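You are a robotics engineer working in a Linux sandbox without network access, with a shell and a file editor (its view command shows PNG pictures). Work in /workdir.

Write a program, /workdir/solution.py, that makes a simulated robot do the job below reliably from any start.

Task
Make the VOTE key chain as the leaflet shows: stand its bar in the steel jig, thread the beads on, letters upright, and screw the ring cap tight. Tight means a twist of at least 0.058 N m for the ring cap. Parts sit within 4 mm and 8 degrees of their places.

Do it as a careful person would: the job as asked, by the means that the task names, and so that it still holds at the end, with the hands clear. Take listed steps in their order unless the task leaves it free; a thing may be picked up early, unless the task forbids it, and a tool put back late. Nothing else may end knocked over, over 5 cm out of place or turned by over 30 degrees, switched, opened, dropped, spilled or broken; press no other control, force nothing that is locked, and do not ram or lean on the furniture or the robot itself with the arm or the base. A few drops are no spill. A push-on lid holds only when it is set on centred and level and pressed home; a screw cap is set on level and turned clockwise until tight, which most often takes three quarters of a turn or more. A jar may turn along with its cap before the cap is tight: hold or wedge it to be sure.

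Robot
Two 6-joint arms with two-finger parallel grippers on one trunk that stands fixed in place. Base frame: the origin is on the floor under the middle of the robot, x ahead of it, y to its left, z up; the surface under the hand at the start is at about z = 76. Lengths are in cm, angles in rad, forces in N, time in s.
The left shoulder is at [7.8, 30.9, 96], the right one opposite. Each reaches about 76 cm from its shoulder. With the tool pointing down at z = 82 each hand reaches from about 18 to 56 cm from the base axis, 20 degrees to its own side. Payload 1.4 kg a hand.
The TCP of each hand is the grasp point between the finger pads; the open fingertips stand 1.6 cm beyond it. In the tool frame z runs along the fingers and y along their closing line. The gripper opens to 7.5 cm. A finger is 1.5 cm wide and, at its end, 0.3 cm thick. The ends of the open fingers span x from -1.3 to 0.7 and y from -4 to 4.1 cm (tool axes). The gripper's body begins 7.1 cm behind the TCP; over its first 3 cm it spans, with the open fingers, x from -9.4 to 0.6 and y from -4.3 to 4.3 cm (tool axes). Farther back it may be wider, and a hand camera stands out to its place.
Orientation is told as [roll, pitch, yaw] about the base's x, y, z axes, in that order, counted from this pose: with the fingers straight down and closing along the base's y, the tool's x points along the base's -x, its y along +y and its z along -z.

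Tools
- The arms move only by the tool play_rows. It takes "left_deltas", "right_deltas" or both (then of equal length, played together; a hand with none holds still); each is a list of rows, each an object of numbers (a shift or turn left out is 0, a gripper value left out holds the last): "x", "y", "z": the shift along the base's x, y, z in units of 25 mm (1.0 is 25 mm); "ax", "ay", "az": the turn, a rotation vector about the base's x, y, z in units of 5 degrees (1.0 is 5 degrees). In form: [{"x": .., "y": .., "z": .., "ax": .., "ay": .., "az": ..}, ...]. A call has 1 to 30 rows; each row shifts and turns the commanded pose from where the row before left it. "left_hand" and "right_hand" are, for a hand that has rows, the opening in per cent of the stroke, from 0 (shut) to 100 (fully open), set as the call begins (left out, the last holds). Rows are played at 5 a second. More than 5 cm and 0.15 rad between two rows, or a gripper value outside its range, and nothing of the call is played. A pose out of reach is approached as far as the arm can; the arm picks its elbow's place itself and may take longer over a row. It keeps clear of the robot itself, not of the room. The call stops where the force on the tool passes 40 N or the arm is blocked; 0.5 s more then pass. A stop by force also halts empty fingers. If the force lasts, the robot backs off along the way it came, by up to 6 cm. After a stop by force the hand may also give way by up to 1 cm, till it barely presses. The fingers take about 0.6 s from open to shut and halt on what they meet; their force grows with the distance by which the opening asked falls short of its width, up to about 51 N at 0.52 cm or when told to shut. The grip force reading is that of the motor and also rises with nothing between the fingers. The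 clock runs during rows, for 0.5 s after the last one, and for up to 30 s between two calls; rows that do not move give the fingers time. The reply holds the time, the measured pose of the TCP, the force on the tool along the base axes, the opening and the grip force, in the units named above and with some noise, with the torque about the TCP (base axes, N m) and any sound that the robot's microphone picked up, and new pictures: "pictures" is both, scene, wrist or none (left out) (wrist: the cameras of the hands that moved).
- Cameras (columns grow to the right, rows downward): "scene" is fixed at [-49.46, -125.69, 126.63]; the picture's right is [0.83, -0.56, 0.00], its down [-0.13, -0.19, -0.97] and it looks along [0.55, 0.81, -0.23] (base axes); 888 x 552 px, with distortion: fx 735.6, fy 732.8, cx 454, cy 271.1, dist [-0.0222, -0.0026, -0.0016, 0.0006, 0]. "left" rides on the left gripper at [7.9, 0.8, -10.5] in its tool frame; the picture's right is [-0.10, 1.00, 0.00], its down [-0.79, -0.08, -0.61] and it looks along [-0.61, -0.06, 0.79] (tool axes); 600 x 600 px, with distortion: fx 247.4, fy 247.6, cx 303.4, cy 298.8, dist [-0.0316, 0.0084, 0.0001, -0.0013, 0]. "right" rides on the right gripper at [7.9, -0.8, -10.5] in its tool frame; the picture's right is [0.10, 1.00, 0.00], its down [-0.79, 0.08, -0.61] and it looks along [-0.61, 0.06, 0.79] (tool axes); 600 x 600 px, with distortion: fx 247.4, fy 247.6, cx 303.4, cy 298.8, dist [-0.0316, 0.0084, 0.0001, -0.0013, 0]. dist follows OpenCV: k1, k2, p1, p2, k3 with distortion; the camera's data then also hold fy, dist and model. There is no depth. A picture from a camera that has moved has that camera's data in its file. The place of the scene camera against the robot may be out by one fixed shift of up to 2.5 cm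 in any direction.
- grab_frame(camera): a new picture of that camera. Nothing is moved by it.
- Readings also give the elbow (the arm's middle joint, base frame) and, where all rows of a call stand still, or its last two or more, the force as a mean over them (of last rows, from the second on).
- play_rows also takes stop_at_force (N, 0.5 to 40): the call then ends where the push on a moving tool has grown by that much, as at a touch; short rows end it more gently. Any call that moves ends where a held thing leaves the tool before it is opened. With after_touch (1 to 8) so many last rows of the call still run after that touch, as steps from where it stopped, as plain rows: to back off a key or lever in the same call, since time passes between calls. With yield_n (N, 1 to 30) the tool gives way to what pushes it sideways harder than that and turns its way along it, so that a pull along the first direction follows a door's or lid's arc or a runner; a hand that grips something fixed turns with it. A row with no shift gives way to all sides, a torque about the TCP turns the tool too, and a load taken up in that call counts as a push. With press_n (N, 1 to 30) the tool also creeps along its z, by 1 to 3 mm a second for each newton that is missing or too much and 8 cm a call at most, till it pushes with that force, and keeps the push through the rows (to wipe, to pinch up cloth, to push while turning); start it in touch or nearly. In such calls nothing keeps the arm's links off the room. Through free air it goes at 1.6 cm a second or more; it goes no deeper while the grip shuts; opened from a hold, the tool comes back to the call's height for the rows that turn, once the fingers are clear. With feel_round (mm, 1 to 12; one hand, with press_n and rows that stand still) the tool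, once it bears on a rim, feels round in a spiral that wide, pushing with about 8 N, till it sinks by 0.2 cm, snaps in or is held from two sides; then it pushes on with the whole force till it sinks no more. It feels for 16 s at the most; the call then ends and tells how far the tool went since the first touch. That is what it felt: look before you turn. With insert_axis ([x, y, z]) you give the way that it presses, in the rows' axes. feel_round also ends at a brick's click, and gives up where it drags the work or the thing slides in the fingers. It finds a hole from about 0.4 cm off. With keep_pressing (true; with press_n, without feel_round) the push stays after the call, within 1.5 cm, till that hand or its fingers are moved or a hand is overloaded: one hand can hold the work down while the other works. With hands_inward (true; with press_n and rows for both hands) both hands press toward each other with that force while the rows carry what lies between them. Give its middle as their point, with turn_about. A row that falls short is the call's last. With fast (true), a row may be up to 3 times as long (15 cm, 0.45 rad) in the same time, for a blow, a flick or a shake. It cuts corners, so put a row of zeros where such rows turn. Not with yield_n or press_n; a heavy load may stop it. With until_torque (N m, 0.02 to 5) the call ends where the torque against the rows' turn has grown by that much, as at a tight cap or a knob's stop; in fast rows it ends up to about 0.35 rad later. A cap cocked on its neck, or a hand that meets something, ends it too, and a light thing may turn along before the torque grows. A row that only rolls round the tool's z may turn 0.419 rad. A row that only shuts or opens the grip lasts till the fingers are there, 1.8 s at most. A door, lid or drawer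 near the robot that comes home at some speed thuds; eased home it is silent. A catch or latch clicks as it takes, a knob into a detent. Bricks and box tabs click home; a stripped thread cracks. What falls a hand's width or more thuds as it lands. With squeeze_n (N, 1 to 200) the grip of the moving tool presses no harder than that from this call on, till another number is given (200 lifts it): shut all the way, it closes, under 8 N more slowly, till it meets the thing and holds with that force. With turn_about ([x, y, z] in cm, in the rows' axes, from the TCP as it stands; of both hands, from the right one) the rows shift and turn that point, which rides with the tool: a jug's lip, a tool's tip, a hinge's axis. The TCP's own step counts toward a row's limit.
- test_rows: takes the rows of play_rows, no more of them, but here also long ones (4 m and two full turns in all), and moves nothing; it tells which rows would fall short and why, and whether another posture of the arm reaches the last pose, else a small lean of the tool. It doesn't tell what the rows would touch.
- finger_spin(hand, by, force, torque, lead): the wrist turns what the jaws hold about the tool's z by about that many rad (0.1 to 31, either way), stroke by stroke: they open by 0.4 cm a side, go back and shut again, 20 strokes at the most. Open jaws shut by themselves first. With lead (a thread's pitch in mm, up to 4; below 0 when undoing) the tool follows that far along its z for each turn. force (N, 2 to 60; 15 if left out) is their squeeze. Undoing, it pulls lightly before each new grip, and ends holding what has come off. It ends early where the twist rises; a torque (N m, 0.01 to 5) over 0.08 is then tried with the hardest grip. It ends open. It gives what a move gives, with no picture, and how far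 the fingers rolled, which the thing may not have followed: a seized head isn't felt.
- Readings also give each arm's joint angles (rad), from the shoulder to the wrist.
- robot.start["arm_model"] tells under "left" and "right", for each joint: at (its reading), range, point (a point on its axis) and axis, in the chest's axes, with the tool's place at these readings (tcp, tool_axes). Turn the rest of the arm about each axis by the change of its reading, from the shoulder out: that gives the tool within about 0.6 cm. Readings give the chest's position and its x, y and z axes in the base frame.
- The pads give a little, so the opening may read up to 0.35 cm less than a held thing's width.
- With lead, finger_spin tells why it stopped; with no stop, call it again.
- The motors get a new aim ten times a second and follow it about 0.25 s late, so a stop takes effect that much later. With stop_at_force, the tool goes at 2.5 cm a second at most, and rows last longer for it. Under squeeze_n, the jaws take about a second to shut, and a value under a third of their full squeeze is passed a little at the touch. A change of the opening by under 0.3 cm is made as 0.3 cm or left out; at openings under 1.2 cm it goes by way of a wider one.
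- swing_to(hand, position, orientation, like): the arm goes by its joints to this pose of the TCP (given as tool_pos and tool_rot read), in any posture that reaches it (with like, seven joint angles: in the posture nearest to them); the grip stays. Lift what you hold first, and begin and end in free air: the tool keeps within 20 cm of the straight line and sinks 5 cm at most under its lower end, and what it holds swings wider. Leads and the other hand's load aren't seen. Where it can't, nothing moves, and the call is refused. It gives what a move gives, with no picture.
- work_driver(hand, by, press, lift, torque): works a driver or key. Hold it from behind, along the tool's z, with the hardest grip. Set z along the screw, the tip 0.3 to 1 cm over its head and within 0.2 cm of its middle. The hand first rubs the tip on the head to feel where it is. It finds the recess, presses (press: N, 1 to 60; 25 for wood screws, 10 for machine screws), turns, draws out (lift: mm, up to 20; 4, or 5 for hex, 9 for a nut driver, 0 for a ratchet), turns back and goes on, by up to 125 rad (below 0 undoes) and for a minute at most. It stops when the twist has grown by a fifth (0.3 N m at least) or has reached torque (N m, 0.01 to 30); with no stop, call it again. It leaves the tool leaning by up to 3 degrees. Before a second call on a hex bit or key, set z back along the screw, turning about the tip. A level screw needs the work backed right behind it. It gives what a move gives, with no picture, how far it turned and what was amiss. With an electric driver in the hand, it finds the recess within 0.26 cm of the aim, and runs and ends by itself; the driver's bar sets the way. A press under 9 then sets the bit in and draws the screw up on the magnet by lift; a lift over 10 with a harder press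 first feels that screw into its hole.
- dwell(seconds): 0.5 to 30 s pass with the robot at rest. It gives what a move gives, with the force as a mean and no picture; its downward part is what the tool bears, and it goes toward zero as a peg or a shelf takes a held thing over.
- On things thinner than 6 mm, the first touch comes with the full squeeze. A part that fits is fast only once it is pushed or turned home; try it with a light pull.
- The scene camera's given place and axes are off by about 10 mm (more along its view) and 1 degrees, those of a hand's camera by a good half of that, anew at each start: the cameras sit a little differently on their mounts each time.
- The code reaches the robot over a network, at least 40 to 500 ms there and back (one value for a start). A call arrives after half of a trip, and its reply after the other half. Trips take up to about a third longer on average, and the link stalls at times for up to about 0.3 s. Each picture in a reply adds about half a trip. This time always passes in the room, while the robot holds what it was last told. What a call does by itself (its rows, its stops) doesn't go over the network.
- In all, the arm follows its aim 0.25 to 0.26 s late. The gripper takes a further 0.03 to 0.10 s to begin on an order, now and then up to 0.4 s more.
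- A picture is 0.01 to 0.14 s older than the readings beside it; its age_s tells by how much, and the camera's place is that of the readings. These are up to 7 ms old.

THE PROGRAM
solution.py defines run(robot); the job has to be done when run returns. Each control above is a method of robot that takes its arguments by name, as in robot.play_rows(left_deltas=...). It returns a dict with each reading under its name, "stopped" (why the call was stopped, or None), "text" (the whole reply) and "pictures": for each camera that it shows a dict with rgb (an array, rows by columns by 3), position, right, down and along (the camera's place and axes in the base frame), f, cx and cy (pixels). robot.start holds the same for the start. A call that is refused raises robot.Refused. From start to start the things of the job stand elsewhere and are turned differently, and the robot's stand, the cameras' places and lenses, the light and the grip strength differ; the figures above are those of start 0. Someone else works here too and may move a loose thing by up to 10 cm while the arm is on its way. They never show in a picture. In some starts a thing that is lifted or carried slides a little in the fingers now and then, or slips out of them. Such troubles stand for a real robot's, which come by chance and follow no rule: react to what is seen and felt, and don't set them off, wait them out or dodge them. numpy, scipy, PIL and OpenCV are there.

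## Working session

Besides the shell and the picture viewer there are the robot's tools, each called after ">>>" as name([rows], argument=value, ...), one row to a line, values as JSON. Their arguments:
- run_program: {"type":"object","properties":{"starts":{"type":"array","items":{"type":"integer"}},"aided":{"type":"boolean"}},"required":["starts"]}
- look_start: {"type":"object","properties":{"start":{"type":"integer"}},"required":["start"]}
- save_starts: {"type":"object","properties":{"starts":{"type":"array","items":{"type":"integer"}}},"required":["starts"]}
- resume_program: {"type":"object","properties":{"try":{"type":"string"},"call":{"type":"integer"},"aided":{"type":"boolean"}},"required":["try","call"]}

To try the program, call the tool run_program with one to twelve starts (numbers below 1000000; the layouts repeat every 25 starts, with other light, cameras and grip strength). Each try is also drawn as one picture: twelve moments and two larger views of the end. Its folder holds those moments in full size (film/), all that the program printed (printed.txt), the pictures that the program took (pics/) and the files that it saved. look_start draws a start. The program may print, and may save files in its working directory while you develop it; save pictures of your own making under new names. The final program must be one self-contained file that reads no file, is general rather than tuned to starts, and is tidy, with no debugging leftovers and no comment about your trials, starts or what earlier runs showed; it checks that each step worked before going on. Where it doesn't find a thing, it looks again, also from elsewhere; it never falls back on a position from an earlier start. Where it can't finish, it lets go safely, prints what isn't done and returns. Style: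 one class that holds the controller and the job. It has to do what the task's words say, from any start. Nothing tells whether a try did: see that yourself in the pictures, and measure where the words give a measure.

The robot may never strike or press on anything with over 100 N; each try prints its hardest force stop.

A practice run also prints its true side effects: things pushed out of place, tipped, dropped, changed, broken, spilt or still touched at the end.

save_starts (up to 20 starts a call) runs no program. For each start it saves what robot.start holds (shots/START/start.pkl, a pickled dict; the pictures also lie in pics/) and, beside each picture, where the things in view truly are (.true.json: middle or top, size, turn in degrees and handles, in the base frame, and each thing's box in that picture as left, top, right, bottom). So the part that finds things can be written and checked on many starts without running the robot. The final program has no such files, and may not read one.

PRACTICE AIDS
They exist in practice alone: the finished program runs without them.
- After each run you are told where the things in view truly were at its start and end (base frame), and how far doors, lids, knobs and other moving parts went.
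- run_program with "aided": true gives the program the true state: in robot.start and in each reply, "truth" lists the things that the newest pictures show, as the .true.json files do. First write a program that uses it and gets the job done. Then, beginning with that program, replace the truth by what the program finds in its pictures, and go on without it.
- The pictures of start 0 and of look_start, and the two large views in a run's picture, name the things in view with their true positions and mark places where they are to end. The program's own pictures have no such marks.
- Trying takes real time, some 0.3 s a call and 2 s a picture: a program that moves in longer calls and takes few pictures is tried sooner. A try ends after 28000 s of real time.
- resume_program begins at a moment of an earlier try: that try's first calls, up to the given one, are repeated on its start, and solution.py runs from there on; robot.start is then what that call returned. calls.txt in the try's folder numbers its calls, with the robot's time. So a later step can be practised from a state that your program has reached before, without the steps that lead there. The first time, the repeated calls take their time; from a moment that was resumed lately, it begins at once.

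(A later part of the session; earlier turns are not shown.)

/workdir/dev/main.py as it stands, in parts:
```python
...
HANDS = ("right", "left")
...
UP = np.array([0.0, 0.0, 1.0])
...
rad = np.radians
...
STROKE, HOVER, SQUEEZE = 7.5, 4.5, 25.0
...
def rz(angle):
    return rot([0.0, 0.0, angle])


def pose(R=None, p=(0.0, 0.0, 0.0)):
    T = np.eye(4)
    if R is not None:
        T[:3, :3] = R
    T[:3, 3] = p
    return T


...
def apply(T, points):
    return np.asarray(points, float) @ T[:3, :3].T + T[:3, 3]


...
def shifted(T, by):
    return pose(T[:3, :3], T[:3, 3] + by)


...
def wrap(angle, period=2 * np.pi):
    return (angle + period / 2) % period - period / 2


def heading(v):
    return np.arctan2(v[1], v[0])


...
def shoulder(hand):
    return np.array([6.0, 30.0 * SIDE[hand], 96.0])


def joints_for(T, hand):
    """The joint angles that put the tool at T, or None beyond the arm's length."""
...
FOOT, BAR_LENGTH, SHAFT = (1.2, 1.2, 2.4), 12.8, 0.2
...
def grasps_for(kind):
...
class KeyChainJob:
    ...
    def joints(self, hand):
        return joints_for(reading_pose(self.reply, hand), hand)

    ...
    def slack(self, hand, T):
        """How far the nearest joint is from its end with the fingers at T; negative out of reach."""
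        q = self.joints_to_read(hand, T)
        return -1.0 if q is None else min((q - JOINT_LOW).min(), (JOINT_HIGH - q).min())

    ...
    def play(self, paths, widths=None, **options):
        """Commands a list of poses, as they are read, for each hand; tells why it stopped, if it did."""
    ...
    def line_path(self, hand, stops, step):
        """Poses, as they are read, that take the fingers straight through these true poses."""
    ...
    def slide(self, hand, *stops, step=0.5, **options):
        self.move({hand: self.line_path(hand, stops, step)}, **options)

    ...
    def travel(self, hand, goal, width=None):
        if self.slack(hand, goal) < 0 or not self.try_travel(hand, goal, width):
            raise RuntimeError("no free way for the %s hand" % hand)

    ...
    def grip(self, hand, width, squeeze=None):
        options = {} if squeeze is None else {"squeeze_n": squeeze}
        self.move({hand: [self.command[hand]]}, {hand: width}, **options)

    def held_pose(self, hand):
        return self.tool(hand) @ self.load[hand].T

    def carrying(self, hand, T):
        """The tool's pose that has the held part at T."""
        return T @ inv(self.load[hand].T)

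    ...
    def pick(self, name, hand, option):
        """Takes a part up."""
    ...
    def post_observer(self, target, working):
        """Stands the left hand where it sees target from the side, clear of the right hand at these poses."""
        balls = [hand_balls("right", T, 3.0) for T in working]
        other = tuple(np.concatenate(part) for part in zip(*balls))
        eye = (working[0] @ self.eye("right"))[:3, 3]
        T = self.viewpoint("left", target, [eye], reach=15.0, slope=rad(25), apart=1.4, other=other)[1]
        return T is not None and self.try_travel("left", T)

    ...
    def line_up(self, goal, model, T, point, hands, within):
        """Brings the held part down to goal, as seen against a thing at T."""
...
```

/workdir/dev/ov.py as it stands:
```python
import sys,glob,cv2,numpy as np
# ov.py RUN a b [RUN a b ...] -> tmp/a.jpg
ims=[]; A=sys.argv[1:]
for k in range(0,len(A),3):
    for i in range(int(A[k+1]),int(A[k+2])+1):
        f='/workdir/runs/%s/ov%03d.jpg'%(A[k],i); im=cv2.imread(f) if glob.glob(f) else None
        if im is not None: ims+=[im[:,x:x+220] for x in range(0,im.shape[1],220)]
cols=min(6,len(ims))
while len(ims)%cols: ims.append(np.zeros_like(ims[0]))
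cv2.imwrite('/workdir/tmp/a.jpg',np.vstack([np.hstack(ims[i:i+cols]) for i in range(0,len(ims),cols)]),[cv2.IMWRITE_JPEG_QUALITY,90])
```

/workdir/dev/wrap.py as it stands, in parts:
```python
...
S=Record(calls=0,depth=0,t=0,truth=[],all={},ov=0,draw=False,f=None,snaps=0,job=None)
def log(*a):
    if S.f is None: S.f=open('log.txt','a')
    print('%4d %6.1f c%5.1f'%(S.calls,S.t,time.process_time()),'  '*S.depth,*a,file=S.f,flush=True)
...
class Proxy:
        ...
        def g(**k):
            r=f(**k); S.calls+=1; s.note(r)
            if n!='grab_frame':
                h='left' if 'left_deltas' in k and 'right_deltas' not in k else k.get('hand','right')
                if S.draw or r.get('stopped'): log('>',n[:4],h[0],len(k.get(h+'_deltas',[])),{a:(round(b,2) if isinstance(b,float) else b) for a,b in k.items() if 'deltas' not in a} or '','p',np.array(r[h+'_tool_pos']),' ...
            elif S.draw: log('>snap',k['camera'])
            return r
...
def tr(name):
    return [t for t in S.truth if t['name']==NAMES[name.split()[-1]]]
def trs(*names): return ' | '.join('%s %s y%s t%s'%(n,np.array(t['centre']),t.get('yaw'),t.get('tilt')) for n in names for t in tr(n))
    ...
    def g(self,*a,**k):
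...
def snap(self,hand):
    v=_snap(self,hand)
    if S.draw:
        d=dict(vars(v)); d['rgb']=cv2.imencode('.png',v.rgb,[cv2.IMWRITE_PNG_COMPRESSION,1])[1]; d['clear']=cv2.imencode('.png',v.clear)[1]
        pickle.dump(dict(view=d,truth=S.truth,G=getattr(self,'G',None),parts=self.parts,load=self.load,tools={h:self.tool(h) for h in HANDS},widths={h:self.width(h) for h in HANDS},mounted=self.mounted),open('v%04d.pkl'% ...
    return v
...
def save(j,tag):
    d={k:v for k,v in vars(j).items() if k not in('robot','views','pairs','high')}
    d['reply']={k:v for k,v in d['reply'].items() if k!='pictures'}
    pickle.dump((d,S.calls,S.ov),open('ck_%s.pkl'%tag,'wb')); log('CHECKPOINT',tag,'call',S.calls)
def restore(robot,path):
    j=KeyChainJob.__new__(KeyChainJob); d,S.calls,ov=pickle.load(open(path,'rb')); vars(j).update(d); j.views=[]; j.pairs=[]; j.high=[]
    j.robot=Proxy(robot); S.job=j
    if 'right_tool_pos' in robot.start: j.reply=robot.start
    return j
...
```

```bash
cd /workdir
cat > solution.py <<'E'
import sys; sys.path.insert(0,'/workdir/dev')
from wrap import *
@guarded
def run(robot):
    j=restore(robot,'/workdir/runs/011_start7/ck_bar.pkl'); S.draw=True
    bar=j.parts['bar']; tip=BAR_LENGTH*UP
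    opt=[g for g in grasps_for('cap') if g.key==('flat',26)]
    opt=max(opt,key=lambda g:j.slack('right',j.parts['cap']@g.T))
    j.pick('cap','right',opt)
    h=heading(apply(bar,tip)-shoulder('right'))
    def yaw_of(T): return heading(np.cross(T[:3,1],UP))
    goals=[bar@pose(rz(y),tip+0.5*UP) for y in rad(np.arange(0,360,5))]
    goal=min(goals,key=lambda g:abs(wrap(yaw_of(j.carrying('right',g))-h-rad(90))))
    log('slacks',[round(j.slack('right',j.carrying('right',goal@pose(rz(-a)))),2) for a in rad(np.arange(-30,220,15))])
    j.travel('right',j.carrying('right',shifted(goal,1.5*UP)))
    watched=j.post_observer(apply(bar,tip+UP),[j.carrying('right',goal@pose(rz(-a))) for a in rad([0,45,90,135,180])])
    hands=HANDS if watched else HANDS[:1]
    model=functools.partial(bar_model,FOOT[2],covered=BAR_LENGTH-5.0)
    j.line_up(goal,model,bar,tip,hands,0.07)
    j.goal=goal
    save(j,'over')
    for dz in (0.3,0.6,0.8,1.0,1.2,1.4):
        j.slide('right',j.carrying('right',shifted(goal,-dz*UP)),step=0.1); j.snap('left')
        log('dz',dz,'held',j.held_pose('right')[:3,3]-apply(bar,tip),trs('cap','bar'))
    save(j,'down')
    for a in range(30,181,30):
        j.play({'right':j.line_path('right',[j.carrying('right',shifted(goal@pose(rz(-rad(b))),-1.4*UP)) for b in range(a-25,a+1,5)],0.5)},until_torque=0.08); j.snap('left')
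        log('a',a,'held',j.held_pose('right')[:3,3]-apply(bar,tip),trs('cap','bar','jig'))
        log(j.reply['text'][:600])
        if j.reply['stopped']: break
    save(j,'turned')
E
tail -3 runs/011_start7/calls.txt; grep CHECK runs/011_start7/log.txt
```

```text
155 328.1 s play_rows
156 328.6 s grab_frame
157 333.2 s play_rows
  64  126.6 c 45.5  CHECKPOINT survey call 64
  91  198.8 c 48.7  CHECKPOINT bar call 91
 120  255.5 c 56.1  CHECKPOINT first call 120
 148  306.4 c 58.2  CHECKPOINT E call 148
```

>>> resume_program(try="011_start7", call=91, aided=true)

```text
start 7: the program ran to its end; ended at 270 s after 42 calls; force stops 0; side effects: kc ring is still touched; picture: runs/014_start7/film.png
truly, at the start (base frame, cm): beading jig middle [41.6, -7.6, 77.1], turned -79.0 degrees; key chain bar middle [43.6, 1.2, 83.2], turned -90.0 degrees; round bead middle [34.6, 13.7, 76.7], turned 117.0 degrees; gold e bead middle [37.4, 17.3, 77.6], turned -105.0 degrees; red t bead middle [49.4, 21.8, 76.8], turned -105.0 degrees; silver o bead middle [42.6, 17.9, 77.6], turned -78.0 degrees; blue v bead middle [42.6, 24.3, 77.3], turned -47.0 degrees; round bead middle [38.4, 8.0, 77.5], turned -90.0 degrees; ring cap middle [38.4, 1.2, 78.9], turned -90.0 degrees; bead board middle [41.0, 11.0, 77.0], turned -90.0 degrees; key chain leaflet middle [54.4, -3.0, 90.5], turned -90.0 degrees; silver key clip middle [40.5, -71.1, 76.2], turned -90.0 degrees; kitchen scale tare button middle [60.9, 31.5, 77.9], slid to -0.0 (shut 0.0, open 0.2); brass key clip middle [39.5, -75.6, 76.2], turned -90.0 degrees; art brush middle [59.5, -59.0, 76.5], turned -88.0 degrees; coaster mould middle [65.0, -38.5, 76.8], turned -90.0 degrees
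truly, at the end (base frame, cm): beading jig middle [41.6, -7.6, 77.1], turned -79.0 degrees; key chain bar middle [41.8, -7.7, 83.2], turned -78.0 degrees; round bead middle [34.6, 13.7, 76.7], turned 117.0 degrees; gold e bead middle [37.4, 17.3, 77.6], turned -105.0 degrees; red t bead middle [49.4, 21.8, 76.8], turned -105.0 degrees; silver o bead middle [42.6, 17.9, 77.6], turned -78.0 degrees; blue v bead middle [42.6, 24.3, 77.3], turned -47.0 degrees; round bead middle [38.4, 8.0, 77.5], turned -90.0 degrees; ring cap middle [42.0, -7.8, 91.2], turned -174.0 degrees; key chain leaflet middle [54.4, -3.0, 90.5], turned -90.0 degrees; bead board middle [41.0, 11.0, 77.0], turned -90.0 degrees; charm mould right edge middle [69.5, -19.3, 76.2], turned to -0.0 degrees (shut 0.0, open 80.0); white resin blank middle [72.3, -16.8, 76.5], turned -90.0 degrees; block mould middle [73.0, -28.5, 77.3], turned -86.0 degrees; coaster mould middle [65.0, -38.5, 76.8], turned -90.0 degrees
truly, parts that move: kitchen scale tare button slides from 0 (shut) to 2 (open) mm: -0 at the start, -0 to -0 on the way, -0 at the end; charm mould right edge turns from 0 (shut) to 80 (open) degrees: -0 at the start, -0 to -0 on the way, -0 at the end; letter mould left edge turns from 0 (shut) to 80 (open) degrees: 0 at the start, 0 to 0 on the way, 0 at the end
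calls 133 t 269 cpu 5
```

```bash
cd /workdir; cut -c1-330 runs/014_start7/log.txt | tail -75; python3 dev/ov.py 014_start7 1 12
```

```text
left_joint angles: [1.168, 0.115, 0.0, 2.108, 0.047, 2.283, 0.496]
left_elbow: [8.01, 25.41, 122.2]
right_tool_pos: [41.42, -6.82, 92.85]
right_tool_rot: [-0.045, -0.232, 1.613]
right_wrist_force: [-4.1, -1.6, 2.4]
right_ft_torque: [0.0, 0.07, 0.01]
right_width: 0.22
right_finger_force: 26.2
right_joint angles: [0.599, 0.539, 0.0, 1.325, 1.115, 1.398, -0.995]
right_elbow: [18.92, -21.18, 118.69]
ri
 128  262.8 c  4.7  > play r 6 {'until_torque': 0.08} p [41.58 -6.79 92.85] F [-4.6 -2.4  1. ] M [0.06 0.05 0.02] w 0.22 26.0  
 129  262.8 c  4.7  >snap left
 129  262.8 c  4.8  a 60 held [ 0.17  0.1  -0.62] cap [41.7 -7.3 91.2] y-117.0 t1 | bar [41.6 -7.5 83.2] y-81.0 t1 | jig [41.6 -7.6 77.1] y-79.0 t0
 129  262.8 c  4.8  time_s: 262.8
left_tool_pos: [30.99, -4.96, 95.39]
left_tool_rot: [0.016, -1.061, -0.34]
left_wrist_force: [-1.0, 0.6, 0.7]
left_ft_torque: [0.05, 0.0, 0.04]
left_width: 7.5
left_finger_force: 0.0
left_joint angles: [1.168, 0.115, 0.0, 2.108, 0.047, 2.283, 0.494]
left_elbow: [8.01, 25.41, 122.2]
right_tool_pos: [41.58, -6.79, 92.85]
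right_tool_rot: [-0.03, -0.248, 1.082]
right_wrist_force: [-4.6, -2.4, 1.0]
right_ft_torque: [0.06, 0.05, 0.02]
right_width: 0.22
right_finger_force: 26.0
right_joint angles: [0.59, 0.536, 0.0, 1.332, 1.04, 1.48, -0.476]
right_elbow: [18.89, -21.38, 118.71]
right j
 130  265.7 c  4.8  > play r 6 {'until_torque': 0.08} p [41.63 -6.65 92.85] F [-4.1 -2.3  0.7] M [0.02 0.   0.06] w 0.22 26.3  
 131  265.7 c  4.8  >snap left
 131  265.7 c  4.8  a 90 held [ 0.18  0.26 -0.62] cap [41.8 -7.3 91.2] y-147.0 t1 | bar [41.7 -7.5 83.2] y-80.0 t1 | jig [41.6 -7.6 77.1] y-79.0 t0
 131  265.7 c  4.8  time_s: 265.7
left_tool_pos: [30.99, -4.96, 95.39]
left_tool_rot: [0.016, -1.061, -0.34]
left_wrist_force: [0.4, 0.3, 0.4]
left_ft_torque: [0.04, -0.02, 0.06]
left_width: 7.5
left_finger_force: 0.0
left_joint angles: [1.168, 0.115, 0.0, 2.108, 0.047, 2.283, 0.494]
left_elbow: [8.01, 25.41, 122.2]
right_tool_pos: [41.63, -6.65, 92.85]
right_tool_rot: [-0.005, -0.253, 0.554]
right_wrist_force: [-4.1, -2.3, 0.7]
right_ft_torque: [0.02, 0.0, 0.06]
right_width: 0.22
right_finger_force: 26.3
right_joint angles: [0.581, 0.543, 0.0, 1.323, 1.023, 1.581, 0.026]
right_elbow: [19.11, -21.41, 118.61]
righ
 132  268.7 c  4.8  > play r 6 {'until_torque': 0.08} p [41.85 -7.   92.9 ] F [ 0.7 -0.2  0.9] M [-0.01  0.01  0.02] w 0.22 26.0 stopped in row 6 (right hand): the torque grew by the amount asked; the commanded pose is now the measured one 
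 133  268.7 c  4.8  >snap left
 133  268.7 c  4.9  a 120 held [ 0.36 -0.04 -0.55] cap [42.  -7.8 91.2] y-174.0 t2 | bar [41.8 -7.7 83.2] y-78.0 t2 | jig [41.6 -7.6 77.1] y-79.0 t0
 133  268.7 c  4.9  time_s: 268.7
left_tool_pos: [30.99, -4.94, 95.38]
left_tool_rot: [0.016, -1.061, -0.339]
left_wrist_force: [0.5, -0.5, 0.5]
left_ft_torque: [-0.01, 0.02, 0.0]
left_width: 7.5
left_finger_force: 0.1
left_joint angles: [1.168, 0.115, 0.0, 2.108, 0.049, 2.283, 0.496]
left_elbow: [8.01, 25.41, 122.2]
right_tool_pos: [41.85, -7.0, 92.9]
right_tool_rot: [0.019, -0.246, 0.098]
right_wrist_force: [0.7, -0.2, 0.9]
right_ft_torque: [-0.01, 0.01, 0.02]
right_width: 0.22
right_finger_force: 26.0
right_joint angles: [0.562, 0.548, 0.0, 1.311, 1.052, 1.663, 0.452]
right_elbow: [19.3, -21.59, 118.5]
right j
 133  268.7 c  4.9  CHECKPOINT turned call 133
```

View /workdir/tmp/a.jpg

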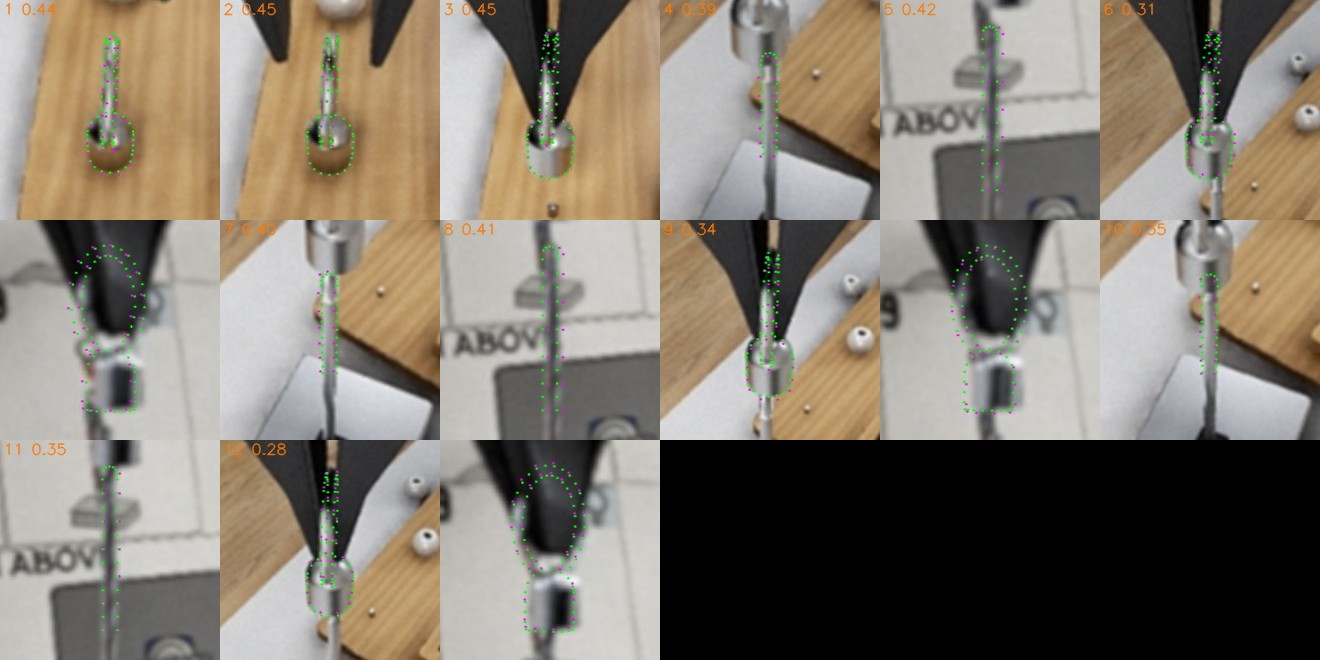

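```bash
cd /workdir; grep -E '^ ?[0-9]{2,4} ' runs/014_start7/log.txt | grep -v -E 'snap|time_s' | cut -c1-250 | sed -n '12,70p'; ls runs/014_start7/pics | tail -12
```

```text
 106  233.3 c  4.0    fit ov5 bar_model(2.4,) l s=0.42 turn [ 0.07 -0.03 -0.01] shift [0.06 0.14 0.01]
 106  233.3 c  4.0    see_load right ({hand=right},{hand=left})
 106  233.3 c  4.0      fit ov6 cap_model rl s=0.31 turn [-0.55  0.32 -0.02] shift [-0.01 -0.09 -0.03]
 106  233.3 c  4.0       truth cap[41.4 -7.9 92.2] y-58.0 t2 err[0.7 1.  0.6] dyaw-1 tilt1 | bar[41.6 -7.6 83.2] y-80.0 t0 err[-0.3 -0.1 -0. ] dyaw1 tilt0
 107  236.6 c  4.0    > play r 4  p [41.52 -6.95 94.08] F [0.5 0.  0.5] M [-0.04 -0.01 -0.03] w 0.22 25.7  
 108  236.6 c  4.1    fit ov7 bar_model(2.4,) r s=0.40 turn [ 0.05 -0.07  0.11] shift [ 0.09  0.01 -0.03]
 109  236.6 c  4.1    fit ov8 bar_model(2.4,) l s=0.41 turn [ 0.06 -0.02 -0.01] shift [0.06 0.15 0.02]
 109  236.6 c  4.1    see_load right ({hand=right},{hand=left})
 109  236.6 c  4.2      fit ov9 cap_model rl s=0.34 turn [ 1.88  1.91 -0.02] shift [-0.02  0.03  0.05]
 109  236.6 c  4.2       truth cap[41.6 -7.6 92.4] y-58.0 t1 err[0.8 0.7 0.7] dyaw-1 tilt3 | bar[41.6 -7.6 83.2] y-80.0 t0 err[-0.3 -0.1 -0. ] dyaw1 tilt0
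 110  239.9 c  4.2    > play r 4  p [41.18 -6.91 93.48] F [4.4 2.3 0.1] M [-0.01  0.06  0.03] w 0.22 26.2  
 111  239.9 c  4.2    fit ov10 bar_model(2.4,) r s=0.35 turn [-0.1   0.15 -0.23] shift [0.02 0.05 0.03]
 112  239.9 c  4.3    fit ov11 bar_model(2.4,) l s=0.35 turn [-0.19  0.07  0.03] shift [0.02 0.06 0.  ]
 112  239.9 c  4.3    see_load right ({hand=right},{hand=left})
 112  239.9 c  4.3      fit ov12 cap_model rl s=0.28 turn [ 0.21 -0.25  0.12] shift [ 0.03 -0.03 -0.07]
 112  239.9 c  4.3       truth cap[41.4 -7.7 91.7] y-58.0 t4 err[0.1 1.1 0.7] dyaw-0 tilt0 | bar[41.6 -7.6 83.2] y-80.0 t0 err[-0.3 -0.1 -0. ] dyaw1 tilt0
 113  243.4 c  4.3    > play r 5  p [41.34 -6.95 94.26] F [0.2 0.8 1. ] M [-0.02  0.02  0.03] w 0.22 26.1  
 113  243.4 c  4.3  CHECKPOINT over call 113
 114  245.2 c  4.3  > play r 4  p [41.36 -6.87 93.83] F [2.  0.2 1. ] M [0.01 0.06 0.04] w 0.22 25.8  
 115  245.2 c  4.4  dz 0.3 held [0.01 0.08 0.38] cap [41.5 -7.6 92.1] y-58.0 t4 | bar [41.6 -7.6 83.2] y-80.0 t0
 116  247.7 c  4.4  > play r 4  p [41.3  -6.95 93.41] F [2.7 1.1 0. ] M [0.02 0.05 0.01] w 0.22 26.7  
 117  247.7 c  4.4  dz 0.6 held [-0.06 -0.01 -0.04] cap [41.4 -7.6 91.7] y-58.0 t3 | bar [41.6 -7.6 83.2] y-80.0 t0
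 118  250.0 c  4.4  > play r 3  p [41.34 -6.96 93.29] F [2.2 0.6 0.6] M [-0.04  0.01  0.01] w 0.22 25.9  
 119  250.0 c  4.5  dz 0.8 held [-0.02 -0.01 -0.16] cap [41.5 -7.6 91.6] y-58.0 t3 | bar [41.6 -7.6 83.2] y-80.0 t0
 120  252.3 c  4.5  > play r 3  p [41.35 -6.94 93.12] F [1.8 1.3 0.6] M [-0.05  0.04 -0.03] w 0.22 26.4  
 121  252.3 c  4.5  dz 1.0 held [-0.01  0.   -0.33] cap [41.5 -7.6 91.4] y-58.0 t4 | bar [41.6 -7.6 83.2] y-80.0 t0
 122  254.6 c  4.5  > play r 3  p [41.29 -6.89 92.91] F [4.2 3.3 4.8] M [0.03 0.07 0.02] w 0.22 25.9  
 123  254.6 c  4.6  dz 1.2 held [-0.07  0.06 -0.54] cap [41.4 -7.5 91.2] y-58.0 t1 | bar [41.5 -7.6 83.2] y-79.0 t1
 124  256.9 c  4.6  > play r 3  p [41.28 -6.88 92.86] F [3.3 3.1 5.2] M [0.03 0.11 0.01] w 0.22 26.2  
 125  256.9 c  4.6  dz 1.4 held [-0.08  0.07 -0.59] cap [41.4 -7.5 91.2] y-58.0 t1 | bar [41.5 -7.6 83.2] y-78.0 t1
 125  256.9 c  4.6  CHECKPOINT down call 125
 126  259.8 c  4.6  > play r 6 {'until_torque': 0.08} p [41.42 -6.82 92.85] F [-4.1 -1.6  2.4] M [0.   0.07 0.01] w 0.22 26.2  
 127  259.8 c  4.7  a 30 held [ 0.03  0.09 -0.62] cap [41.5 -7.4 91.2] y-87.0 t1 | bar [41.6 -7.5 83.2] y-80.0 t1 | jig [41.6 -7.6 77.1] y-79.0 t0
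 128  262.8 c  4.7  > play r 6 {'until_torque': 0.08} p [41.58 -6.79 92.85] F [-4.6 -2.4  1. ] M [0.06 0.05 0.02] w 0.22 26.0  
 129  262.8 c  4.8  a 60 held [ 0.17  0.1  -0.62] cap [41.7 -7.3 91.2] y-117.0 t1 | bar [41.6 -7.5 83.2] y-81.0 t1 | jig [41.6 -7.6 77.1] y-79.0 t0
 130  265.7 c  4.8  > play r 6 {'until_torque': 0.08} p [41.63 -6.65 92.85] F [-4.1 -2.3  0.7] M [0.02 0.   0.06] w 0.22 26.3  
 131  265.7 c  4.8  a 90 held [ 0.18  0.26 -0.62] cap [41.8 -7.3 91.2] y-147.0 t1 | bar [41.7 -7.5 83.2] y-80.0 t1 | jig [41.6 -7.6 77.1] y-79.0 t0
 132  268.7 c  4.8  > play r 6 {'until_torque': 0.08} p [41.85 -7.   92.9 ] F [ 0.7 -0.2  0.9] M [-0.01  0.01  0.02] w 0.22 26.0 stopped in row 6 (right hand): the torque grew by the amount asked; the commanded pose is now the measured one 
 133  268.7 c  4.9  a 120 held [ 0.36 -0.04 -0.55] cap [42.  -7.8 91.2] y-174.0 t2 | bar [41.8 -7.7 83.2] y-78.0 t2 | jig [41.6 -7.6 77.1] y-79.0 t0
 133  268.7 c  4.9  CHECKPOINT turned call 133
150_left.json
150_left.png
152_left.json
152_left.png
154_left.json
154_left.png
156_left.json
156_left.png
159_left.json
159_left.png
161_left.json
161_left.png
```

```bash
cd /workdir; cat > solution.py <<'E'
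import sys; sys.path.insert(0,'/workdir/dev')
from wrap import *
@guarded
def run(robot):
    j=restore(robot,'/workdir/runs/014_start7/ck_down.pkl'); S.draw=True
    bar=j.parts['bar']; tip=BAR_LENGTH*UP
    goal=shifted(j.goal,-1.3*UP)
    for stroke in range(5):
        for a in range(30,181,30):
            j.play({'right':j.line_path('right',[j.carrying('right',goal@pose(rz(-rad(b)))) for b in range(a-25,a+1,5)],0.5)}); j.snap('left')
            log('a',a,'held',j.held_pose('right')[:3,3]-apply(bar,tip),'dq',np.degrees(joints_for(j.command['right'],'right')-j.joints('right')),trs('cap','bar','jig'))
            if j.reply['stopped']: return
            if abs(tr('jig')[0]['yaw']+79)>4: return
        j.grip('right',1.6); j.snap('left'); log('open',trs('cap','bar','jig'))
        up=lambda b,h: j.carrying('right',shifted(goal@pose(rz(-rad(b))),h*UP))
        j.slide('right',up(180,3.5),*[up(b,3.5) for b in range(170,-1,-10)],up(0,0.3),step=0.7); j.snap('left'); log('back',trs('cap','bar','jig'))
        j.grip('right',0.0,SQUEEZE); j.snap('left'); log('shut',trs('cap','bar','jig'))
        save(j,'stroke%d'%stroke)
E
```

```text
(no output)
```

>>> resume_program(try="014_start7", call=125, aided=true)

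```text
start 7: the program ran to its end; ended at 430 s after 95 calls; force stops 0; side effects: none; picture: runs/015_start7/film.png
truly, at the start (base frame, cm): beading jig middle [41.6, -7.6, 77.1], turned -79.0 degrees; key chain bar middle [43.6, 1.2, 83.2], turned -90.0 degrees; round bead middle [34.6, 13.7, 76.7], turned 117.0 degrees; gold e bead middle [37.4, 17.3, 77.6], turned -105.0 degrees; red t bead middle [49.4, 21.8, 76.8], turned -105.0 degrees; silver o bead middle [42.6, 17.9, 77.6], turned -78.0 degrees; blue v bead middle [42.6, 24.3, 77.3], turned -47.0 degrees; round bead middle [38.4, 8.0, 77.5], turned -90.0 degrees; ring cap middle [38.4, 1.2, 78.9], turned -90.0 degrees; bead board middle [41.0, 11.0, 77.0], turned -90.0 degrees; key chain leaflet middle [54.4, -3.0, 90.5], turned -90.0 degrees; silver key clip middle [40.5, -71.1, 76.2], turned -90.0 degrees; kitchen scale tare button middle [60.9, 31.5, 77.9], slid to -0.0 (shut 0.0, open 0.2); brass key clip middle [39.5, -75.6, 76.2], turned -90.0 degrees; art brush middle [59.5, -59.0, 76.5], turned -88.0 degrees; coaster mould middle [65.0, -38.5, 76.8], turned -90.0 degrees
truly, at the end (base frame, cm): beading jig middle [41.5, -7.6, 77.1], turned -77.0 degrees; key chain bar middle [41.5, -7.6, 83.2], turned -77.0 degrees; round bead middle [34.6, 13.7, 76.7], turned 117.0 degrees; gold e bead middle [37.4, 17.3, 77.6], turned -105.0 degrees; red t bead middle [49.4, 21.8, 76.8], turned -105.0 degrees; silver o bead middle [42.6, 17.9, 77.6], turned -78.0 degrees; blue v bead middle [42.6, 24.3, 77.3], turned -47.0 degrees; round bead middle [38.4, 8.0, 77.5], turned -90.0 degrees; ring cap middle [41.5, -7.6, 91.1], turned -67.0 degrees; key chain leaflet middle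 [54.4, -3.0, 90.5], turned -90.0 degrees; bead board middle [41.0, 11.0, 77.0], turned -90.0 degrees; charm mould right edge middle [69.5, -19.3, 76.2], turned to -0.0 degrees (shut 0.0, open 80.0); white resin blank middle [72.3, -16.8, 76.5], turned -90.0 degrees; block mould middle [73.0, -28.5, 77.3], turned -86.0 degrees; coaster mould middle [65.0, -38.5, 76.8], turned -90.0 degrees; kitchen scale tare button middle [60.9, 31.5, 77.9], slid to -0.0 (shut 0.0, open 0.2)
truly, parts that move: kitchen scale tare button slides from 0 (shut) to 2 (open) mm: -0 at the start, -0 to -0 on the way, -0 at the end; charm mould right edge turns from 0 (shut) to 80 (open) degrees: -0 at the start, -0 to -0 on the way, -0 at the end
calls 220 t 430 cpu 3
```

```bash
cd /workdir; grep -v -E 'snap|time_s' runs/015_start7/log.txt | cut -c19-250 | head -90
```

```text
  > play r 6  p [41.45 -6.84 92.9 ] F [1.1 0.9 4.6] M [0.   0.09 0.06] w 0.22 25.5  
  a 30 held [ 0.07  0.08 -0.57] dq [ 0.07  0.33 -0.43  0.43 -0.51  0.23] cap [41.5 -7.4 91.2] y-88.0 t1 | bar [41.6 -7.5 83.2] y-81.0 t1 | jig [41.6 -7.6 77.1] y-79.0 t0
  > play r 6  p [41.58 -6.79 92.91] F [-2.9 -1.5  0.3] M [0.   0.01 0.04] w 0.22 26.6  
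  a 60 held [ 0.14  0.12 -0.56] dq [ 0.04 -0.07  0.22  0.   -0.55  0.62] cap [41.7 -7.3 91.2] y-117.0 t1 | bar [41.6 -7.5 83.2] y-81.0 t1 | jig [41.6 -7.6 77.1] y-79.0 t0
  > play r 6  p [41.62 -6.65 92.88] F [-3.5 -2.8  0.4] M [0.06 0.02 0.07] w 0.22 26.0  
  a 90 held [ 0.16  0.27 -0.59] dq [-0.28 -0.07  0.13  0.35 -0.15  0.19] cap [41.8 -7.4 91.2] y-148.0 t1 | bar [41.7 -7.5 83.2] y-80.0 t1 | jig [41.6 -7.6 77.1] y-79.0 t0
  > play r 6  p [41.86 -6.99 92.85] F [-2.5 -3.6 -0.5] M [0.26 0.14 0.34] w 0.22 26.5  
  a 120 held [ 0.37 -0.04 -0.6 ] dq [ 0.02 -0.29  0.45  0.3  -0.17  2.32] cap [42.  -7.8 91.2] y-176.0 t2 | bar [41.8 -7.7 83.2] y-80.0 t2 | jig [41.6 -7.6 77.1] y-79.0 t0
  > play r 6  p [41.99 -7.01 92.81] F [-3.  -3.4 -0.6] M [-0.04 -0.07 -0.01] w 0.22 25.5  
  a 150 held [ 0.53 -0.01 -0.63] dq [-0.08 -0.14  0.17  0.69  0.66  0.21] cap [42.1 -7.8 91.2] y152.0 t2 | bar [41.8 -7.7 83.2] y-80.0 t2 | jig [41.6 -7.6 77.1] y-79.0 t0
  > play r 6  p [41.62 -7.21 92.82] F [-4.8 -2.5 -2.1] M [0.03 0.   0.06] w 0.22 25.8  
  a 180 held [ 0.13 -0.16 -0.59] dq [-0.05 -0.07  0.17 -0.14  0.43  0.35] cap [41.7 -8.  91.2] y122.0 t2 | bar [41.7 -7.8 83.2] y-80.0 t2 | jig [41.6 -7.6 77.1] y-79.0 t0
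  > play r 1 {'right_hand': 21.33} p [41.66 -7.16 92.86] F [0.4 0.  1. ] M [-0.02  0.02 -0.01] w 1.62 0.2  
  open cap [41.6 -7.6 91.2] y123.0 t0 | bar [41.6 -7.6 83.2] y-79.0 t0 | jig [41.6 -7.6 77.1] y-79.0 t0
  > play r 30  p [41.69 -7.   96.16] F [6.  3.3 2.3] M [ 0.03 -0.02 -0.04] w 1.62 0.0  
  > play r 16  p [41.34 -7.08 93.08] F [3.5 2.1 0.9] M [-0.05  0.   -0.03] w 1.62 0.1  
  back cap [41.6 -7.6 91.2] y123.0 t0 | bar [41.6 -7.6 83.2] y-79.0 t0 | jig [41.6 -7.6 77.1] y-79.0 t0
  > play r 1 {'squeeze_n': 25.0, 'right_hand': 0.0} p [41.39 -7.1  93.1 ] F [ 0.   0.9 -0.1] M [-0.05  0.02 -0.02] w 0.22 28.7  
  shut cap [41.5 -7.7 91.2] y122.0 t1 | bar [41.6 -7.6 83.2] y-80.0 t1 | jig [41.6 -7.6 77.1] y-79.0 t0
  CHECKPOINT stroke0 call 144
  > play r 6  p [41.39 -7.01 93.  ] F [-4.3 -3.3  2.8] M [-0.05  0.06  0.04] w 0.22 28.5  
  a 30 held [ 0.   -0.12 -0.46] dq [ 0.    0.21 -0.   -0.41 -0.05  0.68] cap [41.5 -7.6 91.1] y93.0 t0 | bar [41.6 -7.6 83.2] y-81.0 t0 | jig [41.6 -7.6 77.1] y-79.0 t0
  > play r 6  p [41.46 -7.04 93.04] F [2.7 2.5 6.8] M [-0.05  0.13  0.03] w 0.22 28.8  
  a 60 held [ 0.03 -0.15 -0.42] dq [ 0.04  0.33 -0.1  -0.24  0.03  0.25] cap [41.6 -7.6 91.1] y62.0 t0 | bar [41.6 -7.6 83.2] y-81.0 t0 | jig [41.6 -7.6 77.1] y-79.0 t0
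  > play r 6  p [41.46 -6.92 92.99] F [-2.1 -0.6  2.4] M [-0.02  0.04  0.06] w 0.22 28.9  
  a 90 held [-0.02 -0.02 -0.47] dq [-0.2   0.09  0.17 -0.37  0.13  0.15] cap [41.6 -7.5 91.1] y32.0 t0 | bar [41.6 -7.6 83.2] y-81.0 t0 | jig [41.6 -7.6 77.1] y-79.0 t0
  > play r 6  p [41.63 -7.17 92.98] F [-0.8 -2.8  2.6] M [0.26 0.22 0.38] w 0.22 28.5  
  a 120 held [ 0.12 -0.21 -0.46] dq [ 0.09  0.29 -0.14  0.18 -0.29  2.49] cap [41.9 -8.  91.1] y4.0 t2 | bar [41.7 -7.8 83.2] y-80.0 t2 | jig [41.6 -7.6 77.1] y-79.0 t0
  > play r 6  p [41.91 -7.04 92.97] F [-1.  -0.8  1.3] M [-0.02 -0.08  0.  ] w 0.22 24.7  
  a 150 held [ 0.44 -0.01 -0.47] dq [ 0.04  0.23 -0.07  0.76  0.25  0.63] cap [42.  -7.8 91.1] y-28.0 t2 | bar [41.8 -7.7 83.2] y-80.0 t2 | jig [41.6 -7.6 77.1] y-79.0 t0
  > play r 6  p [40.06 -8.3  92.83] F [ 0.1 -2.6  3.7] M [ 0.87 -0.74  1.27] w 0.29 28.5  
  a 180 held [-1.65 -1.37 -0.48] dq [-0.02  0.31 -0.39 -2.68  0.61  7.97] cap [40.3 -8.9 91.1] y-54.0 t8 | bar [41.  -8.2 83.2] y-78.0 t8 | jig [41.6 -7.6 77.1] y-79.0 t0
  > play r 1 {'right_hand': 21.33} p [39.77 -8.42 92.76] F [-7.5 -7.7 -0.9] M [ 0.77 -0.52  1.08] w 1.6 0.2  
  open cap [40.5 -8.8 91.1] y-54.0 t7 | bar [41.1 -8.1 83.3] y-78.0 t7 | jig [41.6 -7.6 77.1] y-79.0 t0
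  > play r 30  p [43.27 -5.72 96.19] F [-1.3 -1.4 -1.4] M [ 0.   -0.05 -0.07] w 1.58 0.0  
  > play r 17  p [42.98 -5.64 92.92] F [5.  3.8 1. ] M [-0.02  0.04  0.02] w 1.58 0.0  
  back cap [41.6 -7.6 91.1] y-54.0 t0 | bar [41.6 -7.6 83.2] y-79.0 t0 | jig [41.6 -7.6 77.1] y-79.0 t0
  > play r 1 {'squeeze_n': 25.0, 'right_hand': 0.0} p [43.01 -5.73 92.87] F [4.8 2.6 1.1] M [-0.04  0.02  0.01] w 0.0 11.2  
  shut cap [41.6 -7.6 91.1] y-54.0 t0 | bar [41.6 -7.6 83.2] y-79.0 t0 | jig [41.6 -7.6 77.1] y-79.0 t0
  CHECKPOINT stroke1 call 163
  > play r 10  p [41.52 -6.82 92.58] F [6.1 2.1 1.5] M [-0.01  0.04  0.05] w 0.0 10.9  
  a 30 held [ 0.18  0.06 -0.9 ] dq [-0.09  0.27 -0.66  0.97  0.25  0.52] cap [40.7 -7.9 91.1] y-54.0 t4 | bar [41.2 -7.7 83.2] y-79.0 t4 | jig [41.6 -7.6 77.1] y-79.0 t0
  > play r 6  p [41.64 -6.78 92.67] F [-1.9 -2.1 -0.1] M [0.   0.03 0.02] w 0.0 11.1  
  a 60 held [ 0.25  0.08 -0.81] dq [-0.15 -0.16  0.22  0.33  0.41  0.42] cap [40.7 -7.8 91.1] y-54.0 t4 | bar [41.2 -7.7 83.2] y-79.0 t4 | jig [41.6 -7.6 77.1] y-79.0 t0
  > play r 6  p [41.67 -6.76 92.81] F [-0.6 -0.9 -0.1] M [ 0.02 -0.01  0.04] w 0.0 10.8  
  a 90 held [ 0.23  0.12 -0.66] dq [-0.3  -0.32  0.82 -0.22  0.61  0.33] cap [40.9 -7.8 91.1] y-54.0 t3 | bar [41.3 -7.7 83.2] y-79.0 t3 | jig [41.6 -7.6 77.1] y-79.0 t0
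  > play r 6  p [41.88 -7.21 92.62] F [-2.3 -2.8 -2.3] M [0.1  0.01 0.18] w 0.0 11.3  
  a 120 held [ 0.41 -0.31 -0.83] dq [ 0.06 -0.39  0.54  0.14  0.74  2.24] cap [40.9 -8.3 91.1] y-54.0 t4 | bar [41.3 -7.9 83.2] y-78.0 t4 | jig [41.6 -7.6 77.1] y-79.0 t0
  > play r 6  p [41.68 -6.86 92.7 ] F [-5.2 -2.9 -0.9] M [ 0.07 -0.01  0.02] w 0.0 10.8  
  a 150 held [ 0.15  0.15 -0.72] dq [-0.08 -0.91  1.59 -0.88 -0.03  0.62] cap [41.1 -8.2 91.1] y-54.0 t3 | bar [41.4 -7.9 83.2] y-79.0 t3 | jig [41.6 -7.6 77.1] y-79.0 t0
  > play r 6  p [39.79 -8.32 92.75] F [-8.5 -7.8  0. ] M [ 0.82 -0.65  1.25] w 0.0 11.5  
  a 180 held [-2.01 -1.4  -0.52] dq [0. 0. 0. 0. 0. 0.] cap [39.5 -9.3 91.1] y-49.0 t11 | bar [40.7 -8.3 83.3] y-78.0 t11 | jig [41.5 -7.6 77.2] y-79.0 t3
  > play r 1 {'right_hand': 21.33} p [39.77 -8.34 92.74] F [-10.   -7.6  -0.7] M [ 0.74 -0.66  1.23] w 1.58 0.2  
  open cap [38.9 -9.8 91.1] y-51.0 t14 | bar [40.3 -8.5 83.4] y-77.0 t14 | jig [41.5 -7.6 77.3] y-78.0 t5
  > play r 30  p [43.35 -5.83 96.01] F [5.1 3.6 0.1] M [-0.07  0.05 -0.03] w 1.6 0.0  
  > play r 17  p [42.82 -5.86 92.63] F [-0.6 -0.8 -0.7] M [-0.04 -0.03 -0.03] w 1.6 0.1  
  back cap [41.6 -7.6 91.1] y-54.0 t0 | bar [41.6 -7.6 83.2] y-79.0 t0 | jig [41.6 -7.6 77.1] y-78.0 t0
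  > play r 1 {'squeeze_n': 25.0, 'right_hand': 0.0} p [42.93 -5.83 92.64] F [3.3 2.4 0.3] M [-0.02  0.03  0.02] w 0.0 10.7  
  shut cap [41.6 -7.6 91.1] y-54.0 t0 | bar [41.6 -7.6 83.2] y-79.0 t0 | jig [41.6 -7.6 77.1] y-78.0 t0
  CHECKPOINT stroke2 call 182
  > play r 6  p [43.03 -5.64 92.46] F [-3.9 -2.1 -0.9] M [0.02 0.01 0.05] w 0.0 11.0  
  a 30 held [ 1.36  1.3  -0.93] dq [0. 0. 0. 0. 0. 0.] cap [41.6 -7.6 91.1] y-54.0 t0 | bar [41.6 -7.6 83.2] y-79.0 t0 | jig [41.6 -7.6 77.1] y-78.0 t0
  > play r 10  p [41.53 -6.95 92.56] F [-0.5  0.8  0.3] M [0.03 0.03 0.03] w 0.0 10.8  
  a 60 held [ 0.11 -0.08 -0.91] dq [ 0.07 -0.02 -0.22  0.33  0.09  0.5 ] cap [40.7 -8.1 91.1] y-53.0 t4 | bar [41.2 -7.8 83.2] y-78.0 t4 | jig [41.6 -7.6 77.1] y-78.0 t0
  > play r 6  p [41.48 -6.91 92.59] F [1.1 1.1 0.2] M [-0.03  0.04  0.05] w 0.0 10.3  
  a 90 held [ 0.02 -0.   -0.87] dq [-0.02  0.19 -0.46  0.51  0.08 -0.06] cap [40.8 -8.2 91.1] y-54.0 t4 | bar [41.2 -7.8 83.2] y-78.0 t4 | jig [41.6 -7.6 77.1] y-78.0 t0
  > play r 6  p [41.96 -7.24 92.77] F [ 0.5 -2.7 -1. ] M [0.24 0.15 0.36] w 0.0 9.7  
  a 120 held [ 0.51 -0.32 -0.68] dq [0.19 0.04 0.2  0.55 0.69 2.04] cap [41.  -8.4 91.1] y-53.0 t4 | bar [41.3 -7.9 83.2] y-78.0 t4 | jig [41.6 -7.6 77.1] y-78.0 t0
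  > play r 6  p [41.65 -7.01 92.68] F [-0.5 -0.2 -0.5] M [0.06 0.01 0.05] w 0.0 10.5  
  a 150 held [ 0.15  0.02 -0.75] dq [0.05 0.04 0.04 0.28 0.07 0.08] cap [40.9 -8.2 91.1] y-53.0 t4 | bar [41.3 -7.8 83.2] y-78.0 t4 | jig [41.6 -7.6 77.1] y-78.0 t0
  > play r 6  p [39.51 -8.39 92.64] F [-9.2 -7.7 -2.6] M [ 0.72 -0.69  1.17] w 0.0 10.5  
  a 180 held [-2.27 -1.47 -0.64] dq [0. 0. 0. 0. 0. 0.] cap [39.2 -9.3 91.1] y-51.0 t12 | bar [40.5 -8.3 83.4] y-77.0 t12 | jig [41.5 -7.6 77.3] y-78.0 t4
  > play r 1 {'right_hand': 21.33} p [39.53 -8.42 92.66] F [-9.3 -6.4 -1.1] M [ 0.64 -0.71  1.14] w 1.58 0.0  
  open cap [38.5 -9.7 91.1] y-53.0 t15 | bar [40.2 -8.5 83.4] y-76.0 t15 | jig [41.4 -7.6 77.4] y-77.0 t6
  > play r 30  p [43.56 -5.71 96.06] F [4.  1.9 1.4] M [-0.03  0.06 -0.04] w 1.6 0.0  
  > play r 17  p [43.6  -5.56 95.82] F [-2.9 -1.5 -2.8] M [ 0.08 -0.1  -0.01] w 1.6 0.0  
  back cap [41.5 -7.5 91.1] y-55.0 t0 | bar [41.5 -7.5 83.2] y-78.0 t0 | jig [41.5 -7.6 77.1] y-77.0 t0
  > play r 1 {'squeeze_n': 25.0, 'right_hand': 0.0} p [43.57 -5.6  95.73] F [-2.  -0.8 -2.4] M [ 0.1  -0.14  0.01] w 0.0 9.7  
  shut cap [41.5 -7.5 91.1] y-55.0 t0 | bar [41.5 -7.5 83.2] y-78.0 t0 | jig [41.5 -7.6 77.1] y-77.0 t0
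  CHECKPOINT stroke3 call 201
  > play r 14  p [40.99 -6.97 92.87] F [-2.8 -1.5 -0.8] M [0.   0.05 0.06] w 0.0 10.0  
  a 30 held [-0.46 -0.1  -0.57] dq [-0.06 -0.26  0.94 -1.91 -0.44  0.74] cap [40.4 -8.  91.1] y-54.0 t5 | bar [41.  -7.7 83.2] y-77.0 t5 | jig [41.5 -7.6 77.1] y-77.0 t0
  > play r 6  p [41.18 -6.92 92.81] F [-3.4 -2.2 -0.8] M [0.02 0.02 0.05] w 0.0 10.1  
  a 60 held [-0.31 -0.01 -0.64] dq [ 0.18 -0.07  0.49 -1.09 -1.01  0.84] cap [40.5 -8.1 91.1] y-54.0 t5 | bar [41.1 -7.8 83.2] y-77.0 t5 | jig [41.5 -7.6 77.1] y-77.0 t0
  > play r 6  p [41.18 -7.04 92.63] F [3.9 3.  1.2] M [0.02 0.07 0.04] w 0.0 10.3  
  a 90 held [-0.35 -0.08 -0.82] dq [ 0.31  0.35 -0.59 -0.13 -1.24  1.03] cap [40.5 -8.3 91.1] y-54.0 t5 | bar [41.1 -7.9 83.2] y-77.0 t5 | jig [41.5 -7.6 77.1] y-77.0 t0
  > play r 6  p [41.39 -7.5  92.66] F [5.9 0.2 1.4] M [0.38 0.13 0.52] w 0.0 10.3  
  a 120 held [-0.16 -0.5  -0.77] dq [ 0.72  0.83 -1.26  0.71 -1.39  4.03] cap [40.6 -8.8 91.1] y-54.0 t6 | bar [41.1 -8.1 83.2] y-77.0 t6 | jig [41.5 -7.6 77.1] y-77.0 t0
  > play r 6  p [41.54 -7.75 92.68] F [5.3 2.8 0.6] M [-0.11 -0.06  0.03] w 0.0 10.1  
  a 150 held [ 0.06 -0.72 -0.76] dq [ 0.63  1.83 -2.75  2.33  0.17  3.09] cap [41.5 -6.8 91.1] y-70.0 t3 | bar [41.5 -7.2 83.2] y-77.0 t3 | jig [41.5 -7.6 77.1] y-77.0 t0
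```

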